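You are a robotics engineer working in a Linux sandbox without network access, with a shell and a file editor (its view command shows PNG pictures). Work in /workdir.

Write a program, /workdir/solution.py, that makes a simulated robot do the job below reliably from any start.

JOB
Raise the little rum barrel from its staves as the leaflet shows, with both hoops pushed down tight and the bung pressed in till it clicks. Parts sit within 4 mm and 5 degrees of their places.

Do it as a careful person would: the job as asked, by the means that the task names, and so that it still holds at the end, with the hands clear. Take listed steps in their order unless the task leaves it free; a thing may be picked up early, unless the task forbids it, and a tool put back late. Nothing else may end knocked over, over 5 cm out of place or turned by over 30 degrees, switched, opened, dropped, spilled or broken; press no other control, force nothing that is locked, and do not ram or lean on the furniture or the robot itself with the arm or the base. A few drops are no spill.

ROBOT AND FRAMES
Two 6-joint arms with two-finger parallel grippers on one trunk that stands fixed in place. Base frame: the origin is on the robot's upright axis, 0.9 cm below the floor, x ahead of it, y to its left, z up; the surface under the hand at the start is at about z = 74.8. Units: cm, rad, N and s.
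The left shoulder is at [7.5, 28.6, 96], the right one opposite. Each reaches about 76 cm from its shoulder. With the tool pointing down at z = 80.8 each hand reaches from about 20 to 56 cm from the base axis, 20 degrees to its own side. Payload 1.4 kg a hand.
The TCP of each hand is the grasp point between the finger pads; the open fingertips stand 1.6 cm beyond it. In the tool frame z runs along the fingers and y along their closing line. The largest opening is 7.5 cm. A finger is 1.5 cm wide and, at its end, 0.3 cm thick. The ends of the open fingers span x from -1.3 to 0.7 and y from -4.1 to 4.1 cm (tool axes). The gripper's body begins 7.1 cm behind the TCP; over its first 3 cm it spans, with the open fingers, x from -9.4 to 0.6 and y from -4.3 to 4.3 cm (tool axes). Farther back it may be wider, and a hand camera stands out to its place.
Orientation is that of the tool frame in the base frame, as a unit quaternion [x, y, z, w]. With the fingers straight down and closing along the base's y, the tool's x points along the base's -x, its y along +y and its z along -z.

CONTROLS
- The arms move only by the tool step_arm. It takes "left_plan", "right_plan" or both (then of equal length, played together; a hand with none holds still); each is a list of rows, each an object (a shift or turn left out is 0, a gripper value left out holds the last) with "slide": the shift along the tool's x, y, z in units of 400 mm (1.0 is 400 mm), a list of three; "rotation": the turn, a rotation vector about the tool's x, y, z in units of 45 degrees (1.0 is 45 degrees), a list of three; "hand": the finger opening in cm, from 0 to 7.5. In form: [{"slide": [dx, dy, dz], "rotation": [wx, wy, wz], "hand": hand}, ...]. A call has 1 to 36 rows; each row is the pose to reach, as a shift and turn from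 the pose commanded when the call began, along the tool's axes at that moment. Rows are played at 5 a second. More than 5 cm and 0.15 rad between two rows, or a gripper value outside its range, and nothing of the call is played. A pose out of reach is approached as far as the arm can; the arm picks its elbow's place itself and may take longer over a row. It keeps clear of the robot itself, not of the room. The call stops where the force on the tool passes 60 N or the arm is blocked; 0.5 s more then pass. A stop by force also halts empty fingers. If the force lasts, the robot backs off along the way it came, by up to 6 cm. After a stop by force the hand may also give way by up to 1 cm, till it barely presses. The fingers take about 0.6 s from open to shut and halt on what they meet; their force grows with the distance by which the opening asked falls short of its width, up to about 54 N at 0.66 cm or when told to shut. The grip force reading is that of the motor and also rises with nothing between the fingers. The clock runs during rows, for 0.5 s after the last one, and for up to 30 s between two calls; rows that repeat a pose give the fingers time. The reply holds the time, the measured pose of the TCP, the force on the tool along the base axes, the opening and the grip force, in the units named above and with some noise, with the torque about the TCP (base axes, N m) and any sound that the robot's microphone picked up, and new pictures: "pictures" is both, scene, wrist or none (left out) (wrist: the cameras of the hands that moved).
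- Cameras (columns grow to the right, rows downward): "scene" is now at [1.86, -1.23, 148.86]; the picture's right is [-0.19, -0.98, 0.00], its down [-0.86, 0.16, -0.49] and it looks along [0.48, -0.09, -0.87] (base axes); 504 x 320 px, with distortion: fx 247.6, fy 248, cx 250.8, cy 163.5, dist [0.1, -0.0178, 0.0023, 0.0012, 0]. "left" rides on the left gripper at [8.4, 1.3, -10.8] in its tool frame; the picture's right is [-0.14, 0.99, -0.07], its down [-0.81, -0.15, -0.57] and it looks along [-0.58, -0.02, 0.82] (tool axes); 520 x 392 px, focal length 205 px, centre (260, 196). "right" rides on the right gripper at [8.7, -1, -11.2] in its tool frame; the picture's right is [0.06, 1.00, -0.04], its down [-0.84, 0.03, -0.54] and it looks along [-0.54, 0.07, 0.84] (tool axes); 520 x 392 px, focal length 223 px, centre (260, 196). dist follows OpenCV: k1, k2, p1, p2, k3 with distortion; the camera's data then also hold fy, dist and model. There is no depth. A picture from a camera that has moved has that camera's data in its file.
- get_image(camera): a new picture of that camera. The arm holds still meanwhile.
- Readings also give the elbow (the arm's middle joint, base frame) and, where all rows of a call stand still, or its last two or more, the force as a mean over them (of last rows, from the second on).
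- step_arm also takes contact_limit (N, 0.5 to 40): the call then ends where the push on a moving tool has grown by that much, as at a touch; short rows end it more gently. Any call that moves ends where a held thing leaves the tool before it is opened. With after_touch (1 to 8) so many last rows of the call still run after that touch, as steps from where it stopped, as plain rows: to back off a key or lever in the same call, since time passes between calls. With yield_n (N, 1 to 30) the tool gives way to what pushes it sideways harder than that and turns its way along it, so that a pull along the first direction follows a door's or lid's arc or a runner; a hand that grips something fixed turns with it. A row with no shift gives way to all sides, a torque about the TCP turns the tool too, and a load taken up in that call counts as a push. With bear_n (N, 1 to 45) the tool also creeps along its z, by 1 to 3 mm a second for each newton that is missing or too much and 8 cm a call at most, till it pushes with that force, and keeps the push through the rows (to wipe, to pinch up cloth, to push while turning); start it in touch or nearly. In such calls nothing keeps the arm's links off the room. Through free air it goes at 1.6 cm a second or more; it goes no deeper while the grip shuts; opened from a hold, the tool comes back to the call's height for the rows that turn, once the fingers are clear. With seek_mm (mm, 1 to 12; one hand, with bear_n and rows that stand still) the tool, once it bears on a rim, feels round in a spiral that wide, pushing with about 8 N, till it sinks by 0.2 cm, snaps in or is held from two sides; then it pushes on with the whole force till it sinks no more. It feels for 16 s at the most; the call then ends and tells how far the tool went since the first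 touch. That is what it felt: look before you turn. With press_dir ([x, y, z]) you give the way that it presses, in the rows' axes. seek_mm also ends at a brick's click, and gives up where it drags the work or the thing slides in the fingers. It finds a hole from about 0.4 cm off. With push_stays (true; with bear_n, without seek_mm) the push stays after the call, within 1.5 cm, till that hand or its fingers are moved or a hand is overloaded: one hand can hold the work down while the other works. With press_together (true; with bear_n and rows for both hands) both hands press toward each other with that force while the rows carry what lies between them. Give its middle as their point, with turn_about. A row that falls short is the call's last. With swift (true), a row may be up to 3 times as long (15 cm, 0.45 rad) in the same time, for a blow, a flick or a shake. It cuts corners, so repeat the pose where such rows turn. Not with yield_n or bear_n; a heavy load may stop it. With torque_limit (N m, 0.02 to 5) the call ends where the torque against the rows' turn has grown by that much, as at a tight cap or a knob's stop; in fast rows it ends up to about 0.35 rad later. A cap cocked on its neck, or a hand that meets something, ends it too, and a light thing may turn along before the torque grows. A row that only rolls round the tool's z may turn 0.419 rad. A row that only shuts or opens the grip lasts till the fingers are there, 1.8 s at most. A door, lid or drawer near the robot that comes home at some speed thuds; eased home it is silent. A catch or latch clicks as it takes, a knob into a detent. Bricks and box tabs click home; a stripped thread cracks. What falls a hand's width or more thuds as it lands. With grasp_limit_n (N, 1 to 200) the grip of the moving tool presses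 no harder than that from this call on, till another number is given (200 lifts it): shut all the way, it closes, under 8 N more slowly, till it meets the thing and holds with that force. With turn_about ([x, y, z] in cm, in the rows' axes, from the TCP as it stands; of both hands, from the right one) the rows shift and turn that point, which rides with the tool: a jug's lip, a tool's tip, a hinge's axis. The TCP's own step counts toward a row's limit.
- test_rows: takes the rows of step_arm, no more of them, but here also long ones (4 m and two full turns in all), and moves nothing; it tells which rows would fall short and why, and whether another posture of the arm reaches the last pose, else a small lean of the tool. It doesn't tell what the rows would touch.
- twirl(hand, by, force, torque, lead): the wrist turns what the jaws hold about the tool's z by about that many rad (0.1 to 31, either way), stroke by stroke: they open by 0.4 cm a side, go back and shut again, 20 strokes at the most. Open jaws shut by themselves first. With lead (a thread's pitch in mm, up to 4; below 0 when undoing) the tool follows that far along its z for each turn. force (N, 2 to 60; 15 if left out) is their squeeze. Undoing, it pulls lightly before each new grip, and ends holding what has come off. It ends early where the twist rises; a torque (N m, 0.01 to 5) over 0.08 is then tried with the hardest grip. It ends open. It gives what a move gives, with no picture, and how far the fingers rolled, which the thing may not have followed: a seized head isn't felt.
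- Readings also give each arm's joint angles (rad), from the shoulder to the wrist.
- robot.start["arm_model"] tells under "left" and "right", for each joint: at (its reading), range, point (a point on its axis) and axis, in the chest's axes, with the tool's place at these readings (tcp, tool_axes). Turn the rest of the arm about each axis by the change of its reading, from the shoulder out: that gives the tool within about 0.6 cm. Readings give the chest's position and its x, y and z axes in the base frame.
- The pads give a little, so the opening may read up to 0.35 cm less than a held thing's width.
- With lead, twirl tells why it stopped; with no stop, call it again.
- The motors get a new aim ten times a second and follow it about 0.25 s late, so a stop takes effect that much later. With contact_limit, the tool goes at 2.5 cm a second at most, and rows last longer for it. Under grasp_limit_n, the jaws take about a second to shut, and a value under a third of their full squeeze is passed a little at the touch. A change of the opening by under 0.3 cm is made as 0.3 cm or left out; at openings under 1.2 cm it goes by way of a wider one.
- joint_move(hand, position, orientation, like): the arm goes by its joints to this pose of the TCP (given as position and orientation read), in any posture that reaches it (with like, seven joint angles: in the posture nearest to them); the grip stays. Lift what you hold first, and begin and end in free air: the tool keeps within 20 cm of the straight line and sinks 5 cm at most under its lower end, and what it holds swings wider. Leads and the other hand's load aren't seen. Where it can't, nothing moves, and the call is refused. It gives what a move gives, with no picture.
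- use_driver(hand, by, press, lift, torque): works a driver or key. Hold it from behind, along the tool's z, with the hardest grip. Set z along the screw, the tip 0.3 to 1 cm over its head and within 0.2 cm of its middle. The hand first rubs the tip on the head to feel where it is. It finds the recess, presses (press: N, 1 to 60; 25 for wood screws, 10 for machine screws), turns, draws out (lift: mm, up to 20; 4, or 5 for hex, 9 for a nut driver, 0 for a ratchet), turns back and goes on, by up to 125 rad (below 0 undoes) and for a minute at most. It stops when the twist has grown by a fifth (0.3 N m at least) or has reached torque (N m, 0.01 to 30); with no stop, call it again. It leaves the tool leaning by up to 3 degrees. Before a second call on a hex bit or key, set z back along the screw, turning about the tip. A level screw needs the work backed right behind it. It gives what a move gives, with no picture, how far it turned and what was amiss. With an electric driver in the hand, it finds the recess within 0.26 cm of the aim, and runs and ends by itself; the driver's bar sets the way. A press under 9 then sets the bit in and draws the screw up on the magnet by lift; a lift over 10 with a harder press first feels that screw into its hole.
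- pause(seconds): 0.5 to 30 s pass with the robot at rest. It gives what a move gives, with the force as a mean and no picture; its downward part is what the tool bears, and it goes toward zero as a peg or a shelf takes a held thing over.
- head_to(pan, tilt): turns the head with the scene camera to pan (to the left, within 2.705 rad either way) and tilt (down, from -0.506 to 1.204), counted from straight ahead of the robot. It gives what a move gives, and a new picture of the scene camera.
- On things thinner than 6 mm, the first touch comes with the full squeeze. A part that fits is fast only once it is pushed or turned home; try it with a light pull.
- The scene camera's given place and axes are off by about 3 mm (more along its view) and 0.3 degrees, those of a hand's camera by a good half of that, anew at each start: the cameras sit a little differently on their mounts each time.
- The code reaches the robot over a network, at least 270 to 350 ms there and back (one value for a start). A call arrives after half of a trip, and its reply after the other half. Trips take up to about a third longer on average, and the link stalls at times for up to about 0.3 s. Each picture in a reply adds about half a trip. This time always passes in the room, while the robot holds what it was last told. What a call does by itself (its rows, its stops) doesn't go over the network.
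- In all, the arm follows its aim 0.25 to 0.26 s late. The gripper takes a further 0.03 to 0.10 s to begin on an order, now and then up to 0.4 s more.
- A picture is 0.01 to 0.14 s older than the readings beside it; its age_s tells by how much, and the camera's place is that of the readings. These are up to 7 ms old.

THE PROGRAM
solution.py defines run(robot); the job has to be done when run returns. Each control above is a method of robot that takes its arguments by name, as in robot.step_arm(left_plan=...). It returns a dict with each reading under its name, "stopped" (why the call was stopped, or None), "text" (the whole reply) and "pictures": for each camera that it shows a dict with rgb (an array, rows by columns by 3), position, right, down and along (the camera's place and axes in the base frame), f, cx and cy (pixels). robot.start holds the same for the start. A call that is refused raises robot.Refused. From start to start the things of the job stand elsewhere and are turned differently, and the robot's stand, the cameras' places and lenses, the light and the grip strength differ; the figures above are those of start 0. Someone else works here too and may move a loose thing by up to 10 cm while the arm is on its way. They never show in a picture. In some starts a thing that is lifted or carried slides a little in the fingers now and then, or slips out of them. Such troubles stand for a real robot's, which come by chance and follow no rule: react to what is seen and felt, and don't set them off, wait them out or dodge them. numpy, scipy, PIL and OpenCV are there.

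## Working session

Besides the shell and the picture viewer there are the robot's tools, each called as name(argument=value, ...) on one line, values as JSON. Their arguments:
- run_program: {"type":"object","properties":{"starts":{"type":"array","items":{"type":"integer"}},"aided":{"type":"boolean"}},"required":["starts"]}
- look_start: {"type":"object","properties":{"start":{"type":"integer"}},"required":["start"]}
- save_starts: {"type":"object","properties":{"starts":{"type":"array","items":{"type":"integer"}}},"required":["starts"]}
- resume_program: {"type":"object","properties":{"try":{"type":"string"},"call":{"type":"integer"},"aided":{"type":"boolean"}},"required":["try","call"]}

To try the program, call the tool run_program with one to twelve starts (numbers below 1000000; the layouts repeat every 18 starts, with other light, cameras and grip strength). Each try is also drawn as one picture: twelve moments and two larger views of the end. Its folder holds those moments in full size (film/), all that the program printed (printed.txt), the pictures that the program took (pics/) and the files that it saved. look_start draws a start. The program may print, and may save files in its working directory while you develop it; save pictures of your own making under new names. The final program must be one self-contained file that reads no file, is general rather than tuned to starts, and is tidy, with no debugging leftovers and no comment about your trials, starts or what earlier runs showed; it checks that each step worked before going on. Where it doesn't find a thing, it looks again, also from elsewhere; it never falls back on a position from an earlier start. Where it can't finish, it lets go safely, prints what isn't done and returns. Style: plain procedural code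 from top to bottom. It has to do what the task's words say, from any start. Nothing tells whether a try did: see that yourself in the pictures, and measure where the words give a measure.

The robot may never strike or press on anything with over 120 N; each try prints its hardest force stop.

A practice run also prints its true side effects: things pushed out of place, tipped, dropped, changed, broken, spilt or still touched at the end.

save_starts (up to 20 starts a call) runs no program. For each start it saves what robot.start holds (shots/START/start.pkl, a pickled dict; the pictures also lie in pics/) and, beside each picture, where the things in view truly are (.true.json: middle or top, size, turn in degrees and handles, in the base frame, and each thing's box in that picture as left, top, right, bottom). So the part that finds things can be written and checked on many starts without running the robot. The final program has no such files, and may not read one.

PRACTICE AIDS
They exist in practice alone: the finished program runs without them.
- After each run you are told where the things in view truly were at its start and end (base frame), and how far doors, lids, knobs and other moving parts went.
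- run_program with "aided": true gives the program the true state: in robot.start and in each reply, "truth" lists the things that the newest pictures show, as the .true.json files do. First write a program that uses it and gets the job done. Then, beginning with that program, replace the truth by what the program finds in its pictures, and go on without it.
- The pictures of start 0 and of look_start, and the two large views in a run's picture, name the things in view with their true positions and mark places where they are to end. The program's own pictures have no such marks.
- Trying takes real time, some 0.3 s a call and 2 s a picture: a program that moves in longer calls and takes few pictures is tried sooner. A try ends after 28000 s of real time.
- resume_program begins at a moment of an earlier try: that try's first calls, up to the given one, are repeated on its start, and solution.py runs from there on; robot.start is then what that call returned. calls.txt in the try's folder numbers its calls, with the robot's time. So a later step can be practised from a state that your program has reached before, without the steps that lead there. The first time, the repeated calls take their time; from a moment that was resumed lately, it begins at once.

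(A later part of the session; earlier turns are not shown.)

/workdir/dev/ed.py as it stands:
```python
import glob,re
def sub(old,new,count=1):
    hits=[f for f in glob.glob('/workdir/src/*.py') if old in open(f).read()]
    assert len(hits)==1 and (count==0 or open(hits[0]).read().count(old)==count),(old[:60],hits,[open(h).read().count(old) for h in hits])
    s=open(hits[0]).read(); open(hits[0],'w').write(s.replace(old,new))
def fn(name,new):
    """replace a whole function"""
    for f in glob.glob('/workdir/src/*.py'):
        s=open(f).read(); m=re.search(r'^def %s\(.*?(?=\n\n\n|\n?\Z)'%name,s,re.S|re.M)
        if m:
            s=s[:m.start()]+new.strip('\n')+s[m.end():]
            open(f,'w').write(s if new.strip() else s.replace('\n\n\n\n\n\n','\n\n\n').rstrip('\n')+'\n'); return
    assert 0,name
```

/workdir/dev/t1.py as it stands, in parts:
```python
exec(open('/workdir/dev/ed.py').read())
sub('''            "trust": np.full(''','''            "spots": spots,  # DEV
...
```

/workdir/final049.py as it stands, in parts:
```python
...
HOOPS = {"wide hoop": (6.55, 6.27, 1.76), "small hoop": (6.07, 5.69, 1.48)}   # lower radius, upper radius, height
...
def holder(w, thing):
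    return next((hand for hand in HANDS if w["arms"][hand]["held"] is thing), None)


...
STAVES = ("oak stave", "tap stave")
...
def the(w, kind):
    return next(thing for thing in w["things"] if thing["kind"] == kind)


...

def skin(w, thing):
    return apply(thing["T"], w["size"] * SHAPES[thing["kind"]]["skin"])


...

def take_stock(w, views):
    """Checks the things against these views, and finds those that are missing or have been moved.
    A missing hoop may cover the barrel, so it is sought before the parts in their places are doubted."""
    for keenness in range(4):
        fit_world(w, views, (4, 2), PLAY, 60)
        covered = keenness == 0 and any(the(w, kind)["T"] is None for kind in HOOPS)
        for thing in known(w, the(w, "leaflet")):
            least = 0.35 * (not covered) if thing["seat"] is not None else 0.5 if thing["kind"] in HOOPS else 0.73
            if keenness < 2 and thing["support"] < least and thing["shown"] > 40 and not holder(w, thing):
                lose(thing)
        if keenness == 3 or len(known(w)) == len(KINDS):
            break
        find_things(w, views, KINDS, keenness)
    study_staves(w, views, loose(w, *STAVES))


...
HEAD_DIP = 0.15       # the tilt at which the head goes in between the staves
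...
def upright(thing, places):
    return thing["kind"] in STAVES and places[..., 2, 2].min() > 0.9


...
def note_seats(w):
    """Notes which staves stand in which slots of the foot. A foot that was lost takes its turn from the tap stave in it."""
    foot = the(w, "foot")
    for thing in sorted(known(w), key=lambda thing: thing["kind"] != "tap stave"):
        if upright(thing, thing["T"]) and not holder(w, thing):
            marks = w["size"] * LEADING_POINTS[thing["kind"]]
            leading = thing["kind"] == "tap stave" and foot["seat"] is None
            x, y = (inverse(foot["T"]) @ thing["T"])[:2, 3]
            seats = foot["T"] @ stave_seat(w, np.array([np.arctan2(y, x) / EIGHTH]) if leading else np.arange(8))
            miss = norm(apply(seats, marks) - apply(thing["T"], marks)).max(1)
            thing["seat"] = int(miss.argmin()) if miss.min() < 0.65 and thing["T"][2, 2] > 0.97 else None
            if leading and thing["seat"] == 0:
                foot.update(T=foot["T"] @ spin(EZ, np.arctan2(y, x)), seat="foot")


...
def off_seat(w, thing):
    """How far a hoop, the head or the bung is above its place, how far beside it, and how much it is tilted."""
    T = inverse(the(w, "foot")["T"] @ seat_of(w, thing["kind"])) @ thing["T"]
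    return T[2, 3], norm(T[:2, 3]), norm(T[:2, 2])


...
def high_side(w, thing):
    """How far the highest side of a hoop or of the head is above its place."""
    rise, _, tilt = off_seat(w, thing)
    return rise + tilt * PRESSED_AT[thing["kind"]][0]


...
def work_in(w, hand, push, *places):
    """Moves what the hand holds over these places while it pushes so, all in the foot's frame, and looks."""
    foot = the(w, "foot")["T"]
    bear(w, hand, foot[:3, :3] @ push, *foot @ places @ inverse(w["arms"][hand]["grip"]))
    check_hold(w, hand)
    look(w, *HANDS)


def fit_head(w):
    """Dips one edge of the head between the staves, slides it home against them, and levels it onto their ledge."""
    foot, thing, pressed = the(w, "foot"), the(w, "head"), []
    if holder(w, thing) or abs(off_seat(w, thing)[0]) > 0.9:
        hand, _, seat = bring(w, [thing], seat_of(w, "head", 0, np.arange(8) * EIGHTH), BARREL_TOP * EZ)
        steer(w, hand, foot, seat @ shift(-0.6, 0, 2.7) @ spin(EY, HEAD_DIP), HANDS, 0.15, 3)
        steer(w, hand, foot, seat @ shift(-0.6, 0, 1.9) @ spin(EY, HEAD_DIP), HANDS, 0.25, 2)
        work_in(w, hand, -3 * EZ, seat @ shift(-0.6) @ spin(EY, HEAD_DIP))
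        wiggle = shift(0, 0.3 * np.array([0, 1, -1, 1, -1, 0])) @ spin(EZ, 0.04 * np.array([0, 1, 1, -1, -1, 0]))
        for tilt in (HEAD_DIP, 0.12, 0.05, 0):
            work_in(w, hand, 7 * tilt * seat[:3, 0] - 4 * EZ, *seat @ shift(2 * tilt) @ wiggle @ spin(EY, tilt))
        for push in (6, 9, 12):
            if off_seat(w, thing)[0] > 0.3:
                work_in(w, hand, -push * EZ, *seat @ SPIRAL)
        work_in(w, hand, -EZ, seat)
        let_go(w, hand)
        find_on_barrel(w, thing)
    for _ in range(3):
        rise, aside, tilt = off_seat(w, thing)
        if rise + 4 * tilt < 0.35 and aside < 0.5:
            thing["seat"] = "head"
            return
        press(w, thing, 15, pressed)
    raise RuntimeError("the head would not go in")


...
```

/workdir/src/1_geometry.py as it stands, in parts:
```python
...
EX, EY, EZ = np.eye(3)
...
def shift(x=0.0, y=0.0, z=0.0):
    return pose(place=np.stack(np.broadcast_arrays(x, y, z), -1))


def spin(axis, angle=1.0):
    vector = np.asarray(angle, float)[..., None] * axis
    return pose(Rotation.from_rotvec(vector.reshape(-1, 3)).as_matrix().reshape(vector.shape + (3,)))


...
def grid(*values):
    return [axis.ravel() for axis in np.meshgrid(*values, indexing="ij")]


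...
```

```bash
cd /workdir && sed -n 85,168p src/2_shapes.py; cat src/5_fitting.py | sed -n 1,190p
```

```text
def stave():
    """Its middle is at the origin; x points out of the barrel and z up it."""
    angle = np.linspace(-EIGHTH / 2, EIGHTH / 2, 5)
    rings = [np.c_[np.r_[outside * np.cos(angle), inside, inside] - STAVE_RADIUS,
                   np.r_[outside * np.sin(angle), inside * np.tan(angle[[-1, 0]])], [z] * 7]
             for z, inside, outside in STAVE_SECTIONS]
    paint = np.full((len(rings) + 1, 7), OAK)
    paint[2:-3, 5] = CHAR
    return loft(capped(rings), paint)


def hoop(lower, upper, height):
    return lathe([(lower, 0), (upper, height), (upper - 0.17, height), (lower - 0.17, 0), (lower, 0)], STEEL)


SHAPES = {
    "oak stave": solid([stave()]),
    "tap stave": solid([stave(), placed(shift(1.7, 0, -3.2), block(2.8, 0.8, 0.8, BRASS)),
                        placed(shift(2.05, 0, -2.5), block(1.1, 1.3, 2.7, BRASS)),
                        placed(shift(3.45, 0, -3.7), block(1.2, 0.8, 1.7, BRASS))]),
    "foot": solid([lathe([(0, 0), (8.2, 0), (8.2, 1.77), (7.82, GROOVE_HEIGHT), (5.72, GROOVE_HEIGHT), (6.29, BAND_HEIGHT),
                          (6.1, BAND_HEIGHT), (5.55, GROOVE_HEIGHT), (4.2, GROOVE_HEIGHT)],
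                         [WALNUT] * 4 + [STEEL] * 3 + [WALNUT]),
                   lathe([(4.23, GROOVE_HEIGHT), (4.23, 3.33), (0, 3.33)], OAK, 8)]),
    "wide hoop": solid([hoop(*HOOPS["wide hoop"])]),
    "small hoop": solid([hoop(*HOOPS["small hoop"])]),
    "head": solid([lathe([(1, 0), (4.49, 0), (4.48, 0.78), (1, 0.78)], OAK, 8),
                   lathe([(1.56, 0.78), (1.56, 2.23), (0.77, 2.23), (0.77, 0)], [OAK, OAK, CHAR], 16)]),
    "bung": solid([lathe([(0, 0), (0.6, 0), (0.72, 0.22), (0.72, 1.3), (1.24, 1.3), (1.27, 2.47), (1.07, 2.82), (0, 2.82)],
                         [OAK] * 3 + [WALNUT] * 4, 16)]),
    "stave block": solid([block(7.45, 21.9, 2.98), patch(6.7, 21.2, -1.5, FELT)]
                         + [placed(shift(0, y), patch(4.8, 1.5, 1.5, WALNUT)) for y in BLOCK_SLOTS]),
    "bung block": solid([block(5.87, 5.87, 2.04), patch(5.15, 5.15, -1.03, FELT)]),
    "leaflet": solid([loft(capped([rectangle(0.72 * z, 0.72 * z + 0.5, -20, 20, z) for z in np.linspace(0, 25, 6)]), PAPER)])}
WEIGHTS = {"oak stave": 0.5, "tap stave": 0.6, "foot": 4.5, "wide hoop": 0.7, "small hoop": 0.55,
           "head": 0.4, "bung": 0.1}      # N

FINGER_SECTIONS = np.array([[-6.4, -6.0, 0.9, 2.4], [-4.6, -4.7, 0.8, 2.15], [-1.3, -2.6, 0.7, 0.7],
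                            [0.0, -1.75, 0.7, 0.45], [1.6, -0.6, 0.55, 0.2]])   # z, back x, front x, thickness
FINGERTIP = 1.6


def gripper_shape(opening):
    """The gripper, a little oversize, as it hides things in pictures."""
    half, slack = opening / 2, 0.3
    wide = max(half + 2.4, 4.4) + slack
    parts = [loft(capped([rectangle(-7.7, -1.1, -3.3, 3.3, z) for z in (-21, -9)]), ROBOT),
             loft(capped([rectangle(-9.7, 0.9, -4.7, 4.7, z) for z in (-10.3, -7)]), ROBOT),
             loft(capped([rectangle(-9.7, 1.2, -wide, wide, z) for z in (-7.7, -6)]), ROBOT)]
    for side in (-1, 1):
        rings = [rectangle(back - slack, front + slack, *sorted([side * (half - slack), side * (half + thick + slack)]),
                           z + slack * (z > 1)) for z, back, front, thick in FINGER_SECTIONS]
        parts.append(loft(capped(rings), ROBOT))
    return solid(parts)


def finger_balls():
    balls = []
    for z, count in ((1.45, 3), (0.9, 3), (0.3, 4), (-0.4, 4), (-1.2, 4), (-2.1, 4), (-3.2, 3), (-4.4, 3), (-5.8, 3)):
        back, front, thick = (np.interp(z, FINGER_SECTIONS[:, 0], column) for column in FINGER_SECTIONS.T[1:])
        radius = max(thick / 2, 0.15)
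        balls += [(x, radius, z, radius) for x in np.linspace(back + radius, front - radius, count)]
    return np.array(balls + [(-8.2, 1.2, -6.9, 1.2)])


FINGER_BALLS = finger_balls()
PALM_BALLS = np.array([(x, y, -8.3, 2.0) for x in (-7.7, -4.4, -1.1) for y in (-2.9, 0, 2.9)]
                      + [(-4.4, 0, -12, 3.2), (-4.4, 0, -16.6, 3.6), (2.5, 0, -10.6, 1.2), (5.2, 0, -11.3, 1.2),
                         (9.0, 0, -12.0, 3.0)])


def arm_balls(hand, q, opening):
    """Centres (..., n, 3) and radii of balls that cover the arm; those of the fingers come first."""
    T, points, axes = arm_frames(hand, q)
    finger = FINGER_BALLS + [0, opening / 2, 0, 0]
    tool = np.concatenate([finger, finger * [1, -1, 1, 1], PALM_BALLS])
    shoulder, elbow, knuckle, wrist = (points[..., k, :] for k in (1, 2, 3, 4))
    ahead = -SIDE[hand] * axes[..., 4, :]
    links = [(wrist + 6.5 * ahead, 4.2), ((wrist + knuckle) / 2 + 4 * ahead, 4.0), (knuckle, 4.8), (elbow, 6.5)]
    links += [(elbow + share * (knuckle - elbow), 4.5) for share in (0.2, 0.4, 0.6, 0.8)]
    links += [(shoulder + share * (elbow - shoulder), 4.0) for share in (0.55, 0.75)]
    return (np.concatenate([apply(T, tool[:, :3]), np.stack([centre for centre, _ in links], -2)], -2),
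            np.r_[tool[:, 3], [radius for _, radius in links]])


# ---------------------------------------------------------------- fitting shapes to the edges in pictures

def cut_at_lens(quads):
    """Draws the corners that lie behind the camera along their edges to just before it."""
    before, after = np.roll(quads, 1, 1), np.roll(quads, -1, 1)
    run = np.where(before[..., 2:] > after[..., 2:], before, after) - quads
    return quads + run * np.clip((1.1 - quads[..., 2:]) / np.maximum(run[..., 2:], 1e-6), 0, 1)


def turned_faces(view, shape, T, size):
    """A body's faces that are turned to the camera: their outlines in the picture, planes and paints."""
    T = inverse(view["T"]) @ T
    quads, normal = apply(T, size * shape["quads"].reshape(-1, 3)).reshape(-1, 4, 3), shape["normal"] @ T[:3, :3].T
    reach = dot(normal, quads[:, 0] + quads[:, 2]) / 2
    quads = cut_at_lens(quads) if quads[..., 2].min() < 1 else quads
    front = (reach < 0) & (quads[..., 2].min(1) > 1)
    return pixels(view, quads[front]), normal[front] / reach[front, None], shape["paint"][front]


def faces_in_view(w, view, things, more=None):
    faces = [turned_faces(view, SHAPES[thing["kind"]], thing["T"], w["size"]) for thing in things]
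    return [np.concatenate(column) for column in zip(more or view["other hand"], *faces)]


def first_hits(view, faces, spots):
    """Depth and paint of the nearest face behind each spot of the picture."""
    depth, seen = np.full(len(spots), np.inf), np.full(len(spots), TABLE)
    low, high = faces[0].min(1).astype(np.float32), faces[0].max(1).astype(np.float32)
    near = np.flatnonzero(((low < spots.max(0, initial=0)) & (high > spots.min(0, initial=9999))).all(1))
    u, v = spots.astype(np.float32).T[..., None]
    spot, face = np.nonzero((u > low[near, 0]) & (u < high[near, 0]) & (v > low[near, 1]) & (v < high[near, 1]))
    outline, plane, paint = (column[near[face]] for column in faces)
    x, y = (outline - spots[spot, None]).T
    inside = np.flatnonzero((x * np.roll(y, -1, 0) <= y * np.roll(x, -1, 0) + 1e-6).all(0))
    distance = 1 / dot(plane[inside], rays(view, spots[spot[inside]]))
    order = np.argsort(-distance)
    depth[spot[inside][order]], seen[spot[inside][order]] = distance[order], paint[inside][order]
    return depth, seen


def edge_matches(w, view, faces, thing, reach):
    """For the points of a thing's edges that the view should show: the picture's edges within reach across them."""
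    shape, T = SHAPES[thing["kind"]], inverse(view["T"]) @ thing["T"]
    points = apply(T, w["size"] * shape["edge"])
    facing = dot((shape["normal"] @ T[:3, :3].T)[shape["edge faces"]], points) < 0
    spots = pixels(view, points)
    keep = np.flatnonzero(((facing[0] != facing[1]) | (facing[0] & shape["crease"])) & (points[:, 2] > 2)
                          & (sample(view["clear"], spots) > 0))
    if len(keep) < 4:
        return None
    along = unit(pixels(view, points[keep] + 0.01 * shape["edge way"][keep] @ T[:3, :3].T) - spots[keep])
    points, spots, across = points[keep], spots[keep], along @ [[0, 1], [-1, 0]]
    depth, paint = (column.reshape(2, -1)
                    for column in first_hits(view, faces, np.r_[spots - 0.3 * across, spots + 0.3 * across]))
    keep = (depth.max(0) > points[:, 2] - 0.25) & (paint < BRASS).all(0)
    if keep.sum() < 4:
        return None
    points, spots, along, across, paint = points[keep], spots[keep], along[keep], across[keep], paint[:, keep]
    sight, eye = points @ view["T"][:3, :3].T, view["T"][:3, 3]
    behind = eye + sight * (w["table"] - eye[2]) / np.minimum(sight[:, 2:], -0.01)
    before_room = (paint == TABLE).any(0) & (inside_table(w, behind) < 0)
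    steps = np.arange(-reach - 1.5, reach + 1.6, 0.5)
    line = spots[:, None] + steps[:, None] * across[:, None]
    colour = sum(sample(view["smooth"], line + side * along[:, None]) for side in (-1.2, 0, 1.2)) / 3
    sharp = norm(colour[:, 2:] - colour[:, :-2])
    tone = tones(colour) * CONTRAST
    jump = tone[:, 4:] - tone[:, :-4]
    palette = PALETTE * CONTRAST
    plain = before_room | (paint[0] == paint[1]) | (paint == STEEL).any(0) & (paint != OAK).all(0)
    due = unit(palette[paint[1]] - palette[paint[0]])
    agree = np.where(plain[:, None], 0.6, np.clip(0.4 + dot(unit(jump), due[:, None]), 0, 1))
    before, here, after = sharp[:, :-2], sharp[:, 1:-1], sharp[:, 2:]
    quality = dot(jump, jump) / (dot(jump, jump) + 0.2 ** 2) * agree * (here > before) * (here >= after)
    quality *= sample(view["clear"], line[:, 2:-2])
    offset = steps[2:-2] + 0.25 * (after - before) / np.maximum(2 * here - before - after, abs(after - before) + 1e-6)
    best = np.argsort(-quality, 1)[:, :4]
    pull = np.c_[across, -dot(across, points[:, :2]) / points[:, 2]] * (view["f"] / points[:, 2:]) @ view["T"][:3, :3].T
    lever = apply(view["T"], points) - thing["T"][:3, 3]
    return {"offset": np.take_along_axis(offset, best, 1), "quality": np.take_along_axis(quality, best, 1),
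            "by thing": np.c_[np.cross(lever, pull), pull], "by size": dot(lever, pull),
            "by camera": -np.c_[np.cross(sight, pull), pull], "plain": plain,
            "spots": spots,  # DEV
            "trust": np.full(len(points), 1 / (2 + len(points) / 25))}


def joined(matches):
    return {name: np.concatenate([match[name] for match in matches]) for name in matches[0]}


def best_change(found, slope, stiffness, drift, reach):
    """The change that lays the edge points on the picture's edges, its covariance, and how well each point fits."""
    change = np.zeros(len(drift))
    for blur in np.geomspace(reach / 2.5, max(reach / 6, 0.5), 5):
        miss = found["offset"] - (slope @ change)[:, None]
        chance = found["quality"] * np.exp(-0.5 * (miss / blur / 1.3) ** 2)
        share = chance / (chance.sum(1, keepdims=True) + 0.15) * found["trust"][:, None] / blur ** 2
        doubt = np.linalg.inv(slope.T * share.sum(1) @ slope + stiffness)
        change += doubt @ (slope.T @ dot(share, miss) - stiffness @ (drift + change))
    return change, doubt, chance.max(1)


def support(plain, fits):
    """The share of a thing's edges that the pictures show where they should be; faint edges count less."""
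    weight = np.where(plain, 0.25, 1.0)
    return dot(weight, np.minimum(fits / 0.4, 1)) / (weight.sum() + 2)


def settle(w, views, thing, others, reaches, spread):
    """Moves a thing to where its edges fit the views best, and gives their support there."""
    first, share, thing["shown"] = thing["T"], 0.0, 0
    rest = [faces_in_view(w, view, others) for view in views]
    for reach in reaches:
        matches = [edge_matches(w, view, faces_in_view(w, view, [thing], faces), thing, reach)
                   for view, faces in zip(views, rest)]
        if not any(matches):
            return 0.0
        found = joined([match for match in matches if match])
        change, _, fits = best_change(found, found["by thing"], np.diag(spread ** -2), difference(thing["T"], first), reach)
        thing["T"], thing["shown"], share = nudged(thing["T"], change), len(fits), support(found["plain"], fits)
    return share


def holder(w, thing):
    return next((hand for hand in HANDS if w["arms"][hand]["held"] is thing), None)


def thing_slopes(w, thing, count):
    """How a thing's pose changes with the world's terms; those of a held thing are its pose in the hand."""
    slopes, hand = np.zeros((6, count)), holder(w, thing)
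    slopes[:, thing["terms"]] = np.eye(6)
    if hand:
        terms = error_terms(w, hand, w["arms"][hand]["read"], w["arms"][hand]["way"])
        slopes[:, thing["terms"]] = np.kron(np.eye(2), tool(w, hand)[:3, :3])
        slopes[:, ARM_TERMS[hand]] = jacobian(hand, joints(w, hand), thing["T"][:3, 3]) @ terms
    return slopes


def fit_world(w, views, reaches, play, distance):
    """Corrects the arms' errors, the parts' size and the poses of all things within this distance of the cameras.

    Each thing is left with the number of its edge points in view and with their support."""
    own = len(w["doubt"])
    count = own + 6 * len(views)
    stiffness = np.diag(np.r_[np.zeros(own), np.tile(play, len(views)) ** -2])
    stiffness[:own, :own] = np.linalg.inv(w["doubt"])
    drift = np.zeros(count)
    for reach in reaches:
        matches, slopes, moves = [], [], np.zeros((len(views), 6, count))
        for number, view in enumerate(views):
            moves[number][:, ARM_TERMS[view["hand"]]], moves[number][:, own + 6 * number + np.arange(6)] = camera_slopes(w, view)
            near = [thing for thing in known(w) if thing["kind"] != "leaflet" and in_sight(view, thing, distance)]
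            faces = faces_in_view(w, view, near)
            for thing in near:
                match = edge_matches(w, view, faces, thing, reach)
                if match:
                    matches.append(match | {"owner": np.full(len(match["trust"]), thing["terms"][0])})
                    slopes.append(match["by camera"] @ moves[number] + match["by thing"] @ thing_slopes(w, thing, count))
                    slopes[-1][:, SIZE_TERM] = match["by size"]
        for thing in w["things"]:
            thing["shown"], thing["support"] = 0, 0.0
        if not matches:
            return
        found = joined(matches)
        change, doubt, fits = best_change(found, np.concatenate(slopes), stiffness, drift, reach)
        drift += change
        w["doubt"] = (doubt + doubt.T)[:own, :own] / 2
        w["size"] *= 1 + change[SIZE_TERM]
        for view, move in zip(views, moves):
            view["T"] = nudged(view["T"], move @ change)
        for hand, arm in w["arms"].items():
            arm["errors"] += change[ARM_TERMS[hand]]
            if arm["held"]:
                arm["grip"] = nudged(arm["grip"], change[arm["held"]["terms"]])
        for thing in known(w):
            its = found["owner"] == thing["terms"][0]
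            thing["T"] = nudged(thing["T"], change[thing["terms"]])
            thing["shown"], thing["support"] = its.sum(), support(found["plain"][its], fits[its])
        carry_along(w)


def in_sight(view, thing, distance):
    middle, radius = apply(inverse(view["T"]), thing["T"][:3, 3]), SHAPES[thing["kind"]]["radius"]
    return norm(middle) < distance and (abs(middle[:2]) < middle[2] * view["centre"] / view["f"] + 1.5 * radius).all()
```

```bash
cd /workdir && for s in 126 130 128 135 127; do echo == $s; ls runs/049_start$s*; cat runs/049_start$s*/printed.txt | uniq -c | head -30; done; cat dev/pv.py dev/cr.py
```

```text
== 126
calls.txt
film
film.png
pics
printed.txt
solution.py
      1 Trouble: the bung is not where it was thought to be
      1 Trouble: the bung did not find its hole
      2 Trouble: no oak stave was found
      2 Trouble: the bung did not find its hole
      1 Trouble: the tap stave is not where it was thought to be
     16 Trouble: no tap stave was found
     12 Trouble: no oak stave was found
      1 Not done: stave 6, stave 7, stave 8, bung
== 130
calls.txt
film
film.png
pics
printed.txt
solution.py
      1 Trouble: the oak stave is not where it was thought to be
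      1 Trouble: the left hand stayed 1.2 cm off its aim
      1 Trouble: the oak stave slipped out of the left hand
      2 Trouble: the bung is not where it was thought to be
      1 Trouble: the bung did not find its hole
      1 Trouble: no hand can bring the bung to its place
      3 Trouble: the bung is not where it was thought to be
      2 Trouble: the bung did not find its hole
      1 Trouble: the left arm was stopped: stopped in row 30 (left hand): the arm was blocked (hand on something outside); the commanded pose is now the measured one
      3 Trouble: the bung is not where it was thought to be
      1 Not done: bung
== 128
calls.txt
film
film.png
pics
printed.txt
solution.py
      1 Trouble: the left hand missed its grip on the tap stave
      1 Trouble: no foot was found
     10 Trouble: the foot slipped out of the left hand
      1 Not done: foot, stave 1, stave 2, stave 3, stave 4, stave 5, stave 6, stave 7, stave 8, wide hoop, head, small hoop, bung
== 135
calls.txt
film
film.png
pics
printed.txt
solution.py
      1 Trouble: the head is not where it was thought to be
      1 Trouble: the head would not go in
     12 Trouble: no hand could take the oak stave as it lay
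      1 Not done: stave 4, head, small hoop, bung
== 127
calls.txt
film
film.png
pics
printed.txt
solution.py
      1 Trouble: the foot's rivets were not to be seen
      1 Trouble: the oak stave is not where it was thought to be
      1 Trouble: the wide hoop is not where it was thought to be
      1 Trouble: the right arm was stopped: stopped in row 30 (right hand): the arm was blocked (hand on something outside); the commanded pose is now the measured one
      1 Trouble: the right arm was stopped: stopped in row 8 (right hand): the force on the tool passed its limit at 60 N (the readings are from after the stop); the commanded pose is now the measured one
     10 Trouble: no bung was found
      1 Not done: bung
"""pv.py run cols scale from to [step] [hand] : sheet of the program's own pictures"""
import sys,glob,cv2,numpy as np
D=glob.glob('/workdir/runs/0%s_start%s'%tuple(sys.argv[1].split('_')))[0]
cols,sc=int(sys.argv[2]),float(sys.argv[3])
fs=sorted(glob.glob(D+'/pics/*t.png'),key=lambda f:int(f.split('/')[-1].split('_')[0]))
num=lambda f:int(f.split('/')[-1].split('_')[0])
if ',' in sys.argv[4]:
    want=[int(x) for x in sys.argv[4].split(',') if x]; fs=[min(fs,key=lambda f:abs(num(f)-k)) for k in want]
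else:
    fs=[f for f in fs if int(sys.argv[4])<=num(f)<=int(sys.argv[5]) and (len(sys.argv)<8 or '_'+sys.argv[7] in f.split('/')[-1])][::int(sys.argv[6]) if len(sys.argv)>6 else 1]
ims=[]
for f in fs:
    im=cv2.resize(cv2.imread(f),None,fx=sc,fy=sc,interpolation=cv2.INTER_AREA if sc<1 else cv2.INTER_CUBIC)
    cv2.putText(im,f.split('/')[-1][:-4],(3,14),0,0.5,(0,255,255),1); ims.append(im)
h,w=ims[0].shape[:2]; M=np.zeros((h*((len(ims)+cols-1)//cols),w*cols,3),np.uint8)
for k,i in enumerate(ims): M[h*(k//cols):h*(k//cols+1),w*(k%cols):w*(k%cols+1)]=i
cv2.imwrite('/workdir/pics/m.png',M); print(len(ims),M.shape)
"""cr.py size_cm px cols run:x,y,z:from:to[:step] ... : crops round a place, by the cameras' read poses"""
import sys,glob,json,cv2,numpy as np
cm,px,C=float(sys.argv[1]),int(sys.argv[2]),int(sys.argv[3]); ims=[]
num=lambda f:int(f.split('/')[-1].split('_')[0])
for a in sys.argv[4:]:
    run,p,lo,hi,*st=a.split(':'); p=np.array(p.split(','),float); got=[]
    for f in sorted(glob.glob('/workdir/runs/0%s_start%s/pics/*t.json'%tuple(run.split('_'))),key=num):
        if not int(lo)<=num(f)<=int(hi): continue
        J=json.load(open(f)); c=np.array([J['right'],J['down'],J['along']])@(p-J['position'])
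        u,v=c[:2]/c[2]*J['f']+[260,196]
        if c[2]<3 or c[2]>42 or not(10<u<510 and 10<v<380) or (v>230 and 130<u<400): continue
        n=int(cm*J['f']/c[2]); im=cv2.resize(cv2.getRectSubPix(cv2.imread(f[:-4]+'png'),(n,n),(u,v)),(px,px),interpolation=cv2.INTER_CUBIC)
        im=(255*(im/255.)**0.8).astype(np.uint8); cv2.putText(im,run[3:]+' '+f.split('/')[-1][:-5],(1,10),0,0.38,(0,0,255),1); got.append(im)
    ims+=got[::int(st[0]) if st else 1]
M=np.zeros((px*((len(ims)+C-1)//C),px*C,3),np.uint8)
for k,i in enumerate(ims): M[px*(k//C):px*(k//C+1),px*(k%C):px*(k%C+1)]=i
cv2.imwrite('/workdir/pics/m.png',M); print(len(ims))
```

```bash
cd /workdir && cp -r src src_bak049 && for f in runs/04[3478]_start*/log.txt; do s=$(grep "off seat head" $f | awk '{printf "%s ", $5}'); [ -n "$s" ] && echo "$(echo $f | cut -d/ -f2) $s"; done
```

```text
044_start72 -17.32 1.33 0.72 0.57 0.24 0.02 0.02 0.02 0.02 0.07 0.07 0.02 
044_start76 -15.46 1.61 1.57 0.70 0.14 -0.06 -0.06 -0.06 -0.06 -0.02 -0.04 -0.03 
044_start78 -16.70 1.29 0.87 0.95 1.28 1.50 1.50 1.49 1.49 1.46 1.46 1.39 1.55 1.60 0.81 0.79 0.78 0.78 0.78 0.83 0.84 0.84 0.83 0.81 0.84 0.88 0.86 0.82 0.82 0.83 0.85 0.85 0.85 0.87 0.09 0.09 
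044_start80 -15.81 1.79 1.68 1.58 1.47 1.55 1.55 1.48 1.48 1.42 1.42 1.39 1.41 1.43 0.75 0.75 -0.01 
044_start83 -16.09 1.49 1.22 0.54 0.15 0.05 0.05 0.05 0.05 0.09 0.14 0.04 
044_start84 -15.33 1.76 1.63 1.51 1.44 1.40 1.40 1.40 1.40 1.33 1.33 0.75 0.75 0.76 0.76 0.75 0.76 0.75 0.76 0.77 0.05 0.05 
044_start85 -16.16 1.76 0.89 0.45 0.21 0.04 0.04 0.04 0.04 0.08 0.08 0.04 
044_start86 -17.89 1.46 0.71 0.53 0.22 0.05 0.05 0.05 0.05 0.04 0.03 0.06 
044_start89 -18.36 1.24 0.72 0.54 0.18 -0.00 -0.00 -0.00 -0.00 -0.02 -0.06 -0.02 
048_start109 -17.46 1.40 0.66 0.55 0.16 0.06 0.06 0.06 0.06 0.09 0.12 0.03 
048_start110 -16.67 1.59 0.65 0.44 0.14 0.06 0.06 0.06 0.06 0.02 -0.02 0.03 
048_start111 -16.54 1.36 0.62 0.47 0.16 0.04 0.04 0.04 0.04 0.06 0.05 0.04 
048_start112 -15.60 1.66 1.62 1.53 1.45 1.40 1.40 1.42 1.42 1.41 1.41 1.39 1.41 1.45 -0.01 
048_start114 -16.89 1.08 0.68 0.55 0.19 0.03 0.03 0.03 0.03 0.07 0.07 0.04 
048_start115 -16.15 1.17 0.57 0.46 0.13 0.00 0.00 0.00 0.00 0.01 0.07 0.01 
048_start116 -15.70 1.66 0.68 0.51 0.19 0.05 0.05 0.05 0.05 -0.01 -0.04 -0.04 
048_start119 -16.19 1.81 1.71 0.56 0.18 0.01 0.01 0.01 0.01 0.00 0.01 0.01 
048_start120 -15.88 1.35 0.76 0.49 0.20 0.01 0.01 0.01 0.01 0.03 0.03 0.03 
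048_start122 -17.71 -17.65 1.90 0.72 0.43 0.10 -0.01 -0.01 -0.01 -0.01 -0.03 -0.07 0.00 
048_start123 -16.35 1.81 1.82 0.83 0.26 0.07 0.07 0.07 0.07 0.08 0.11 0.07 
```

```bash
cd /workdir && cat > /tmp/e1.py <<'EOF'
exec(open('/workdir/dev/ed.py').read())
# B, C
sub('''def take_stock(w, views):''','''def hooped(w, thing):
    """Whether this is a stave that the wide hoop holds in its place."""
    return thing["kind"] in STAVES and None not in (thing["seat"], the(w, "foot")["seat"], the(w, "wide hoop")["seat"])


def take_stock(w, views):''')
sub('''            least = 0.35 * (not covered) if thing["seat"] is not None else 0.5 if thing["kind"] in HOOPS else 0.73
            if keenness < 2 and thing["support"] < least and thing["shown"] > 40 and not holder(w, thing):
''','''            built_in = thing["seat"] is not None or aloft(w, thing["T"])
            least = 0.35 * (not covered) if built_in else 0.5 if thing["kind"] in HOOPS else 0.73
            if keenness < 2 and thing["support"] < least and thing["shown"] > 40 and not (holder(w, thing) or hooped(w, thing)):
''')
sub('''def skin(w, thing):''','''def aloft(w, T):
    """Whether this pose is so high that a thing can rest there only on the barrel."""
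    return T[2, 3] > w["table"] + 11.5 * w["size"]


def skin(w, thing):''')
sub('''        if upright(thing, thing["T"]) and not holder(w, thing):
            marks''','''        if upright(thing, thing["T"]) and not holder(w, thing) and not hooped(w, thing):
            marks''')
# D
sub('''    if holder(w, thing) or abs(off_seat(w, thing)[0]) > 0.9:''','''    if holder(w, thing) or abs(off_seat(w, thing)[0]) > 0.9 or high_side(w, thing) > 1.2:''')
sub('''        for tilt in (HEAD_DIP, 0.12, 0.05, 0):
            work_in(w, hand, 7 * tilt * seat[:3, 0] - 4 * EZ, *seat @ shift(2 * tilt) @ wiggle @ spin(EY, tilt))
''','''        for side_push, tilt in [*zip(*grid([1.0, 1.7, 2.4], [HEAD_DIP, 0.12])), (0.35, 0.05), (0, 0)]:
            if side_push <= 1 or off_seat(w, thing)[0] > 0.8:
                work_in(w, hand, side_push * seat[:3, 0] - 4 * EZ, *seat @ shift(2 * tilt) @ wiggle @ spin(EY, tilt))
''')
EOF
python /tmp/e1.py; grep -n "def grid" -A4 src/1_geometry.py; sed -n 1,60p src/3_calibration.py; grep -n "drive\|creep\|stopped" runs/048_start11*/log.txt | head -40
```

```text
78:def grid(*values):
79-    return [axis.ravel() for axis in np.meshgrid(*values, indexing="ij")]
80-
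81-
82-# ---------------------------------------------------------------- the arms' kinematics


# ---------------------------------------------------------------- where the arms truly are

LAG = np.array([4, 12, 9, 8, 8, 6]) / 1000        # how far friction keeps each joint short of its command
STIFFNESS = np.array([8000, 8000, 8000, 1000, 1000, 1000])      # of the joints, in N cm per rad
PLAY = np.array([1.5, 2, 2, 3, 3, 3]) / 1000      # spread of each joint about the arm's error model
# The error model's terms, their usual values and their spread: per joint an offset, a gain, sag, backlash under
# gravity, backlash by the way it last moved and its play at this moment; then the turn and shift of the arm's root,
# and those of the camera on its bracket.
USUAL_ERRORS = np.ravel([[0, 7, 0, 0, 0, 0], [0, 4, 1, 2, 0, 0], [0, 3, 3, 12, 20, 0], [0, 0, 0, 2, 1, 0], [-2.7] + [-0.3] * 5,
                         [0] * 6, [0, -16, 0, 0, 0, 0], [0] * 6]) / 1000
ERROR_SPREAD = np.r_[0.01, 0.01, 0.012, 0.05, 0.04, 0.05, [0.003] * 6, [0.005] * 6, [0.002] * 6, 0.001, [0.0005] * 5, PLAY,
                     0.006, 0.008, 0.002, [0.3] * 3, [0.004] * 3, [0.12] * 3]
PLAY_TERMS = np.arange(30, 36)
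ARM_TERMS = {"left": np.arange(0, 48), "right": np.arange(48, 96)}      # places in the world's covariance
SIZE_TERM = 96
HAND_LENGTH = 23.5        # the readings make up for what the wrist's offset does over this length,
MOST_MADE_UP = 0.155      # as far as that takes no more than this of any joint
ROUGH_TABLE = 74.8
AREA = np.array([[8.0, -75.0], [88.0, 75.0]])     # where things are looked for


def read_pose(reply, hand):
    return pose(Rotation.from_quat(reply[hand + "_orientation"]).as_matrix(), reply[hand + "_position"])


def read_camera(picture):
    left, _, right = np.linalg.svd(np.c_[picture["right"], picture["down"], picture["along"]])
    return pose(left @ right, picture["position"])


def new_world(robot):
    """All that the program believes about the arms and the things, with one covariance over all of it."""
    things = [{"kind": kind, "T": None, "terms": SIZE_TERM + 1 + 6 * number + np.arange(6), "seat": None, "sought": 0,
               "missed": [], "ends": 0, "tap": np.zeros(2)} for number, kind in enumerate(KINDS)]
    w = {"robot": robot, "things": things, "size": 1.0, "arms": {}, "grips": {}, "gathered": 0, "clicked": False,
         "dice": np.random.default_rng(0),
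         "doubt": np.diag(np.r_[ERROR_SPREAD, ERROR_SPREAD, 0.008, np.ones(6 * len(things))] ** 2)}
    for hand in HANDS:
        T = read_pose(robot.start, hand)
        w["arms"][hand] = {"command": T, "adrift": True, "read": joints_for(hand, T), "way": np.zeros(6), "held": None,
                           "mount": inverse(T) @ read_camera(robot.start["pictures"][hand]),
                           "errors": USUAL_ERRORS.copy(), "push": np.zeros(3), "trim": np.zeros(3)}
    note_readings(w, robot.start)
    return w


def forget(w, terms, spread, kept=0.0):
    w["doubt"][terms] *= kept
    w["doubt"][:, terms] *= kept
    w["doubt"][terms, terms] += np.square(spread)


def note_readings(w, reply):
    w["clicked"] |= bool(re.search("heard.*(snap|click)", reply["text"]))
    for hand, arm in w["arms"].items():
        if hand + "_opening" in reply:
            q, arm["opening"] = joints_for(hand, read_pose(reply, hand)), max(reply[hand + "_opening"], 0.0)
        elif hand in reply["pictures"]:
runs/048_start111/log.txt:1801:1872 drive [(np.float64(1.0976325922752153), 'left', np.int64(492)), (np.float64(2.7975956544655904), 'right', np.int64(218))] [ 0.14 -0.12 -0.98]
runs/048_start112/log.txt:1422:1307 drive [(np.float64(0.5687264208710412), 'left', np.int64(514)), (np.float64(inf), 'right', np.int64(0))] [ 0.16 -0.09 -0.98]
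runs/048_start113/log.txt:884:891 TROUBLE the right arm was stopped: out of reach 11 ['attempt', 'raise_stave', 'bring', 'fetch', 'pick_up', 'take', 'approach', 'steer', 'glide', 'follow', 'play_rows']
runs/048_start113/log.txt:916:948 TROUBLE the right arm was stopped: out of reach 11 ['attempt', 'raise_stave', 'bring', 'fetch', 'pick_up', 'take', 'approach', 'steer', 'glide', 'follow', 'play_rows']
runs/048_start113/log.txt:1000:1049 TROUBLE the right arm was stopped: out of reach 11 ['attempt', 'raise_stave', 'bring', 'fetch', 'pick_up', 'take', 'approach', 'steer', 'glide', 'follow', 'play_rows']
runs/048_start113/log.txt:1039:1116 TROUBLE the right arm was stopped: out of reach 4 ['attempt', 'travel', 'follow', 'play_rows']
runs/048_start113/log.txt:1072:1173 TROUBLE the right arm was stopped: out of reach 11 ['attempt', 'raise_stave', 'bring', 'fetch', 'pick_up', 'take', 'approach', 'steer', 'glide', 'follow', 'play_rows']
runs/048_start115/log.txt:1045:1027   creep [-0.48  0.57 -0.66] [3.68 3.28 0.38]
runs/048_start115/log.txt:1486:1389 drive [(np.float64(inf), 'left', np.int64(0)), (np.float64(0.571478244961698), 'right', np.int64(217))] [ 0.16  0.08 -0.98]
runs/048_start116/log.txt:1499:1411 drive [(np.float64(2.173916870624919), 'left', np.int64(339)), (np.float64(3.9598278368647675), 'right', np.int64(472))] [ 0.23 -0.05 -0.97]
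runs/048_start119/log.txt:159:172      . r [ 33.74 -26.05  80.36] op 0.00 F [ 0  2 -2] e [  1  33  23 -58  -2  -1] stopped in row 7 (right hand): the held thing left the tool; the commanded pose is now the measured one
runs/048_start119/log.txt:184:232 TROUBLE the right arm was stopped: out of reach 4 ['attempt', 'travel', 'follow', 'play_rows']
runs/048_start119/log.txt:1257:1215      . l [52.04 33.41 81.47] op 0.00 F [-1  0 -2] e [ -1  17  16 -33   2   2] stopped in row 9 (left hand): the held thing left the tool; the commanded pose is now the measured one
runs/048_start119/log.txt:1524:1487 drive [(np.float64(3.933192014136348), 'left', np.int64(21)), (np.float64(2.1918501269088964), 'right', np.int64(174))] [ 0.23  0.07 -0.97]
```

```bash
cd /workdir && grep -n "stopped\|heard" runs/049_start127/calls.txt | cut -c1-260 | tail; sed -n 1,3p runs/049_start127/calls.txt | cut -c1-300; awk '$1>=1625 && $1<=1690' runs/049_start127/calls.txt | cut -c1-150
```

```text
1 1.6 s joint_move
2 3.3 s joint_move
3 5.2 s joint_move
1625 2935.2 s get_image
1626 2939.8 s step_arm
1627 2940.8 s joint_move
1628 2941.1 s get_image
1629 2948.6 s step_arm
1630 2949.6 s joint_move
1631 2949.9 s get_image
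1632 2955.5 s step_arm
1633 2956.5 s joint_move
1634 2956.8 s get_image
1635 2963.0 s step_arm
1636 2964.1 s joint_move
1637 2964.4 s get_image
1638 2967.6 s step_arm
1639 2968.6 s joint_move
1640 2968.9 s get_image
1641 2972.8 s step_arm
1642 2973.8 s joint_move
1643 2974.1 s get_image
1644 2978.1 s step_arm
1645 2979.2 s joint_move
1646 2983.4 s step_arm
1647 2984.4 s joint_move
1648 2984.7 s get_image
1649 2989.2 s step_arm
1650 2990.2 s joint_move
1651 2990.5 s get_image
1652 2997.9 s step_arm
1653 2998.9 s joint_move
1654 2999.3 s get_image
1655 3005.3 s step_arm
1656 3006.3 s joint_move
1657 3006.6 s get_image
1658 3014.3 s step_arm
1659 3015.3 s joint_move
1660 3015.7 s get_image
1661 3018.8 s step_arm
1662 3019.9 s joint_move
1663 3020.2 s get_image
1664 3024.4 s step_arm
1665 3025.4 s joint_move
1666 3025.7 s get_image
1667 3029.7 s step_arm
1668 3030.7 s joint_move
1669 3044.5 s step_arm
1670 3045.5 s joint_move
1671 3045.8 s get_image
1672 3050.4 s step_arm
1673 3051.4 s joint_move
1674 3051.7 s get_image
1675 3059.2 s step_arm
1676 3060.2 s joint_move
1677 3060.5 s get_image
1678 3066.1 s step_arm
1679 3067.1 s joint_move
1680 3067.4 s get_image
1681 3074.3 s step_arm
1682 3075.3 s joint_move
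1683 3075.6 s get_image
1684 3079.3 s step_arm
1685 3080.3 s joint_move
1686 3080.6 s get_image
1687 3084.2 s step_arm
1688 3085.2 s joint_move
1689 3085.5 s get_image
1690 3093.8 s step_arm
```

```bash
cd /workdir && awk '$1>=1480 && $1<=1625 {printf "%s:%s:%s ", $1, int($2), substr($4,1,1)}' runs/049_start127/calls.txt; echo; ls runs/049_start127/pics | sed 's/_.*//' | sort -un | awk '$1>1380 && $1<1630' | tr '\n' ' '
```

```text
1480:2654:s 1481:2656:s 1482:2657:s 1483:2659:s 1484:2661:s 1485:2663:s 1486:2666:s 1487:2667:j 1488:2669:s 1489:2669:g 1490:2669:g 1491:2677:s 1492:2678:j 1493:2685:s 1494:2686:j 1495:2703:s 1496:2704:j 1497:2704:g 1498:2706:s 1499:2707:j 1500:2708:g 1501:2708:g 1502:2710:s 1503:2710:g 1504:2711:g 1505:2712:s 1506:2713:g 1507:2713:g 1508:2714:s 1509:2715:g 1510:2715:g 1511:2717:s 1512:2720:s 1513:2720:g 1514:2729:s 1515:2730:j 1516:2730:g 1517:2731:g 1518:2739:s 1519:2740:j 1520:2749:s 1521:2751:s 1522:2752:j 1523:2760:s 1524:2761:j 1525:2761:g 1526:2762:g 1527:2763:s 1528:2764:g 1529:2764:g 1530:2766:s 1531:2766:g 1532:2766:g 1533:2768:s 1534:2768:g 1535:2769:g 1536:2770:s 1537:2770:g 1538:2771:g 1539:2772:s 1540:2772:g 1541:2773:g 1542:2775:s 1543:2775:g 1544:2776:g 1545:2778:s 1546:2778:g 1547:2779:g 1548:2781:s 1549:2781:g 1550:2782:g 1551:2783:j 1552:2785:s 1553:2786:s 1554:2787:g 1555:2787:g 1556:2796:s 1557:2797:j 1558:2800:s 1559:2801:j 1560:2807:s 1561:2808:j 1562:2808:g 1563:2809:g 1564:2811:s 1565:2811:g 1566:2811:g 1567:2813:s 1568:2813:g 1569:2814:g 1570:2816:s 1571:2818:s 1572:2819:s 1573:2821:s 1574:2823:s 1575:2825:s 1576:2827:s 1577:2829:s 1578:2830:s 1579:2832:s 1580:2839:s 1581:2846:s 1582:2847:j 1583:2853:s 1584:2854:j 1585:2856:s 1586:2863:s 1587:2864:j 1588:2872:s 1589:2873:j 1590:2879:s 1591:2880:j 1592:2880:g 1593:2880:g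 1594:2882:s 1595:2883:g 1596:2883:g 1597:2885:s 1598:2885:g 1599:2886:g 1600:2887:s 1601:2887:g 1602:2888:g 1603:2889:s 1604:2889:g 1605:2890:g 1606:2892:s 1607:2894:s 1608:2896:s 1609:2897:s 1610:2899:s 1611:2901:s 1612:2903:s 1613:2905:s 1614:2907:s 1615:2909:s 1616:2911:s 1617:2912:j 1618:2918:s 1619:2919:j 1620:2920:s 1621:2928:s 1622:2929:j 1623:2933:s 1624:2934:j 1625:2935:g 
1381 1383 1384 1386 1387 1389 1390 1393 1394 1396 1397 1399 1400 1402 1403 1407 1408 1415 1417 1419 1422 1428 1429 1431 1432 1434 1435 1437 1438 1440 1441 1443 1444 1446 1447 1449 1450 1452 1453 1455 1456 1458 1459 1463 1464 1473 1474 1476 1477 1479 1480 1490 1491 1499 1500 1502 1503 1505 1506 1508 1509 1511 1512 1514 1515 1524 1525 1532 1533 1535 1536 1538 1539 1541 1542 1544 1545 1556 1557 1565 1568 1569 1571 1572 1574 1575 1577 1578 1581 1584 1585 1593 1594 1596 1597 1599 1600 1602 1603 1605 1606 1608 1609 1611 1612 1614 1615 1617 1618 1622 1623 
```

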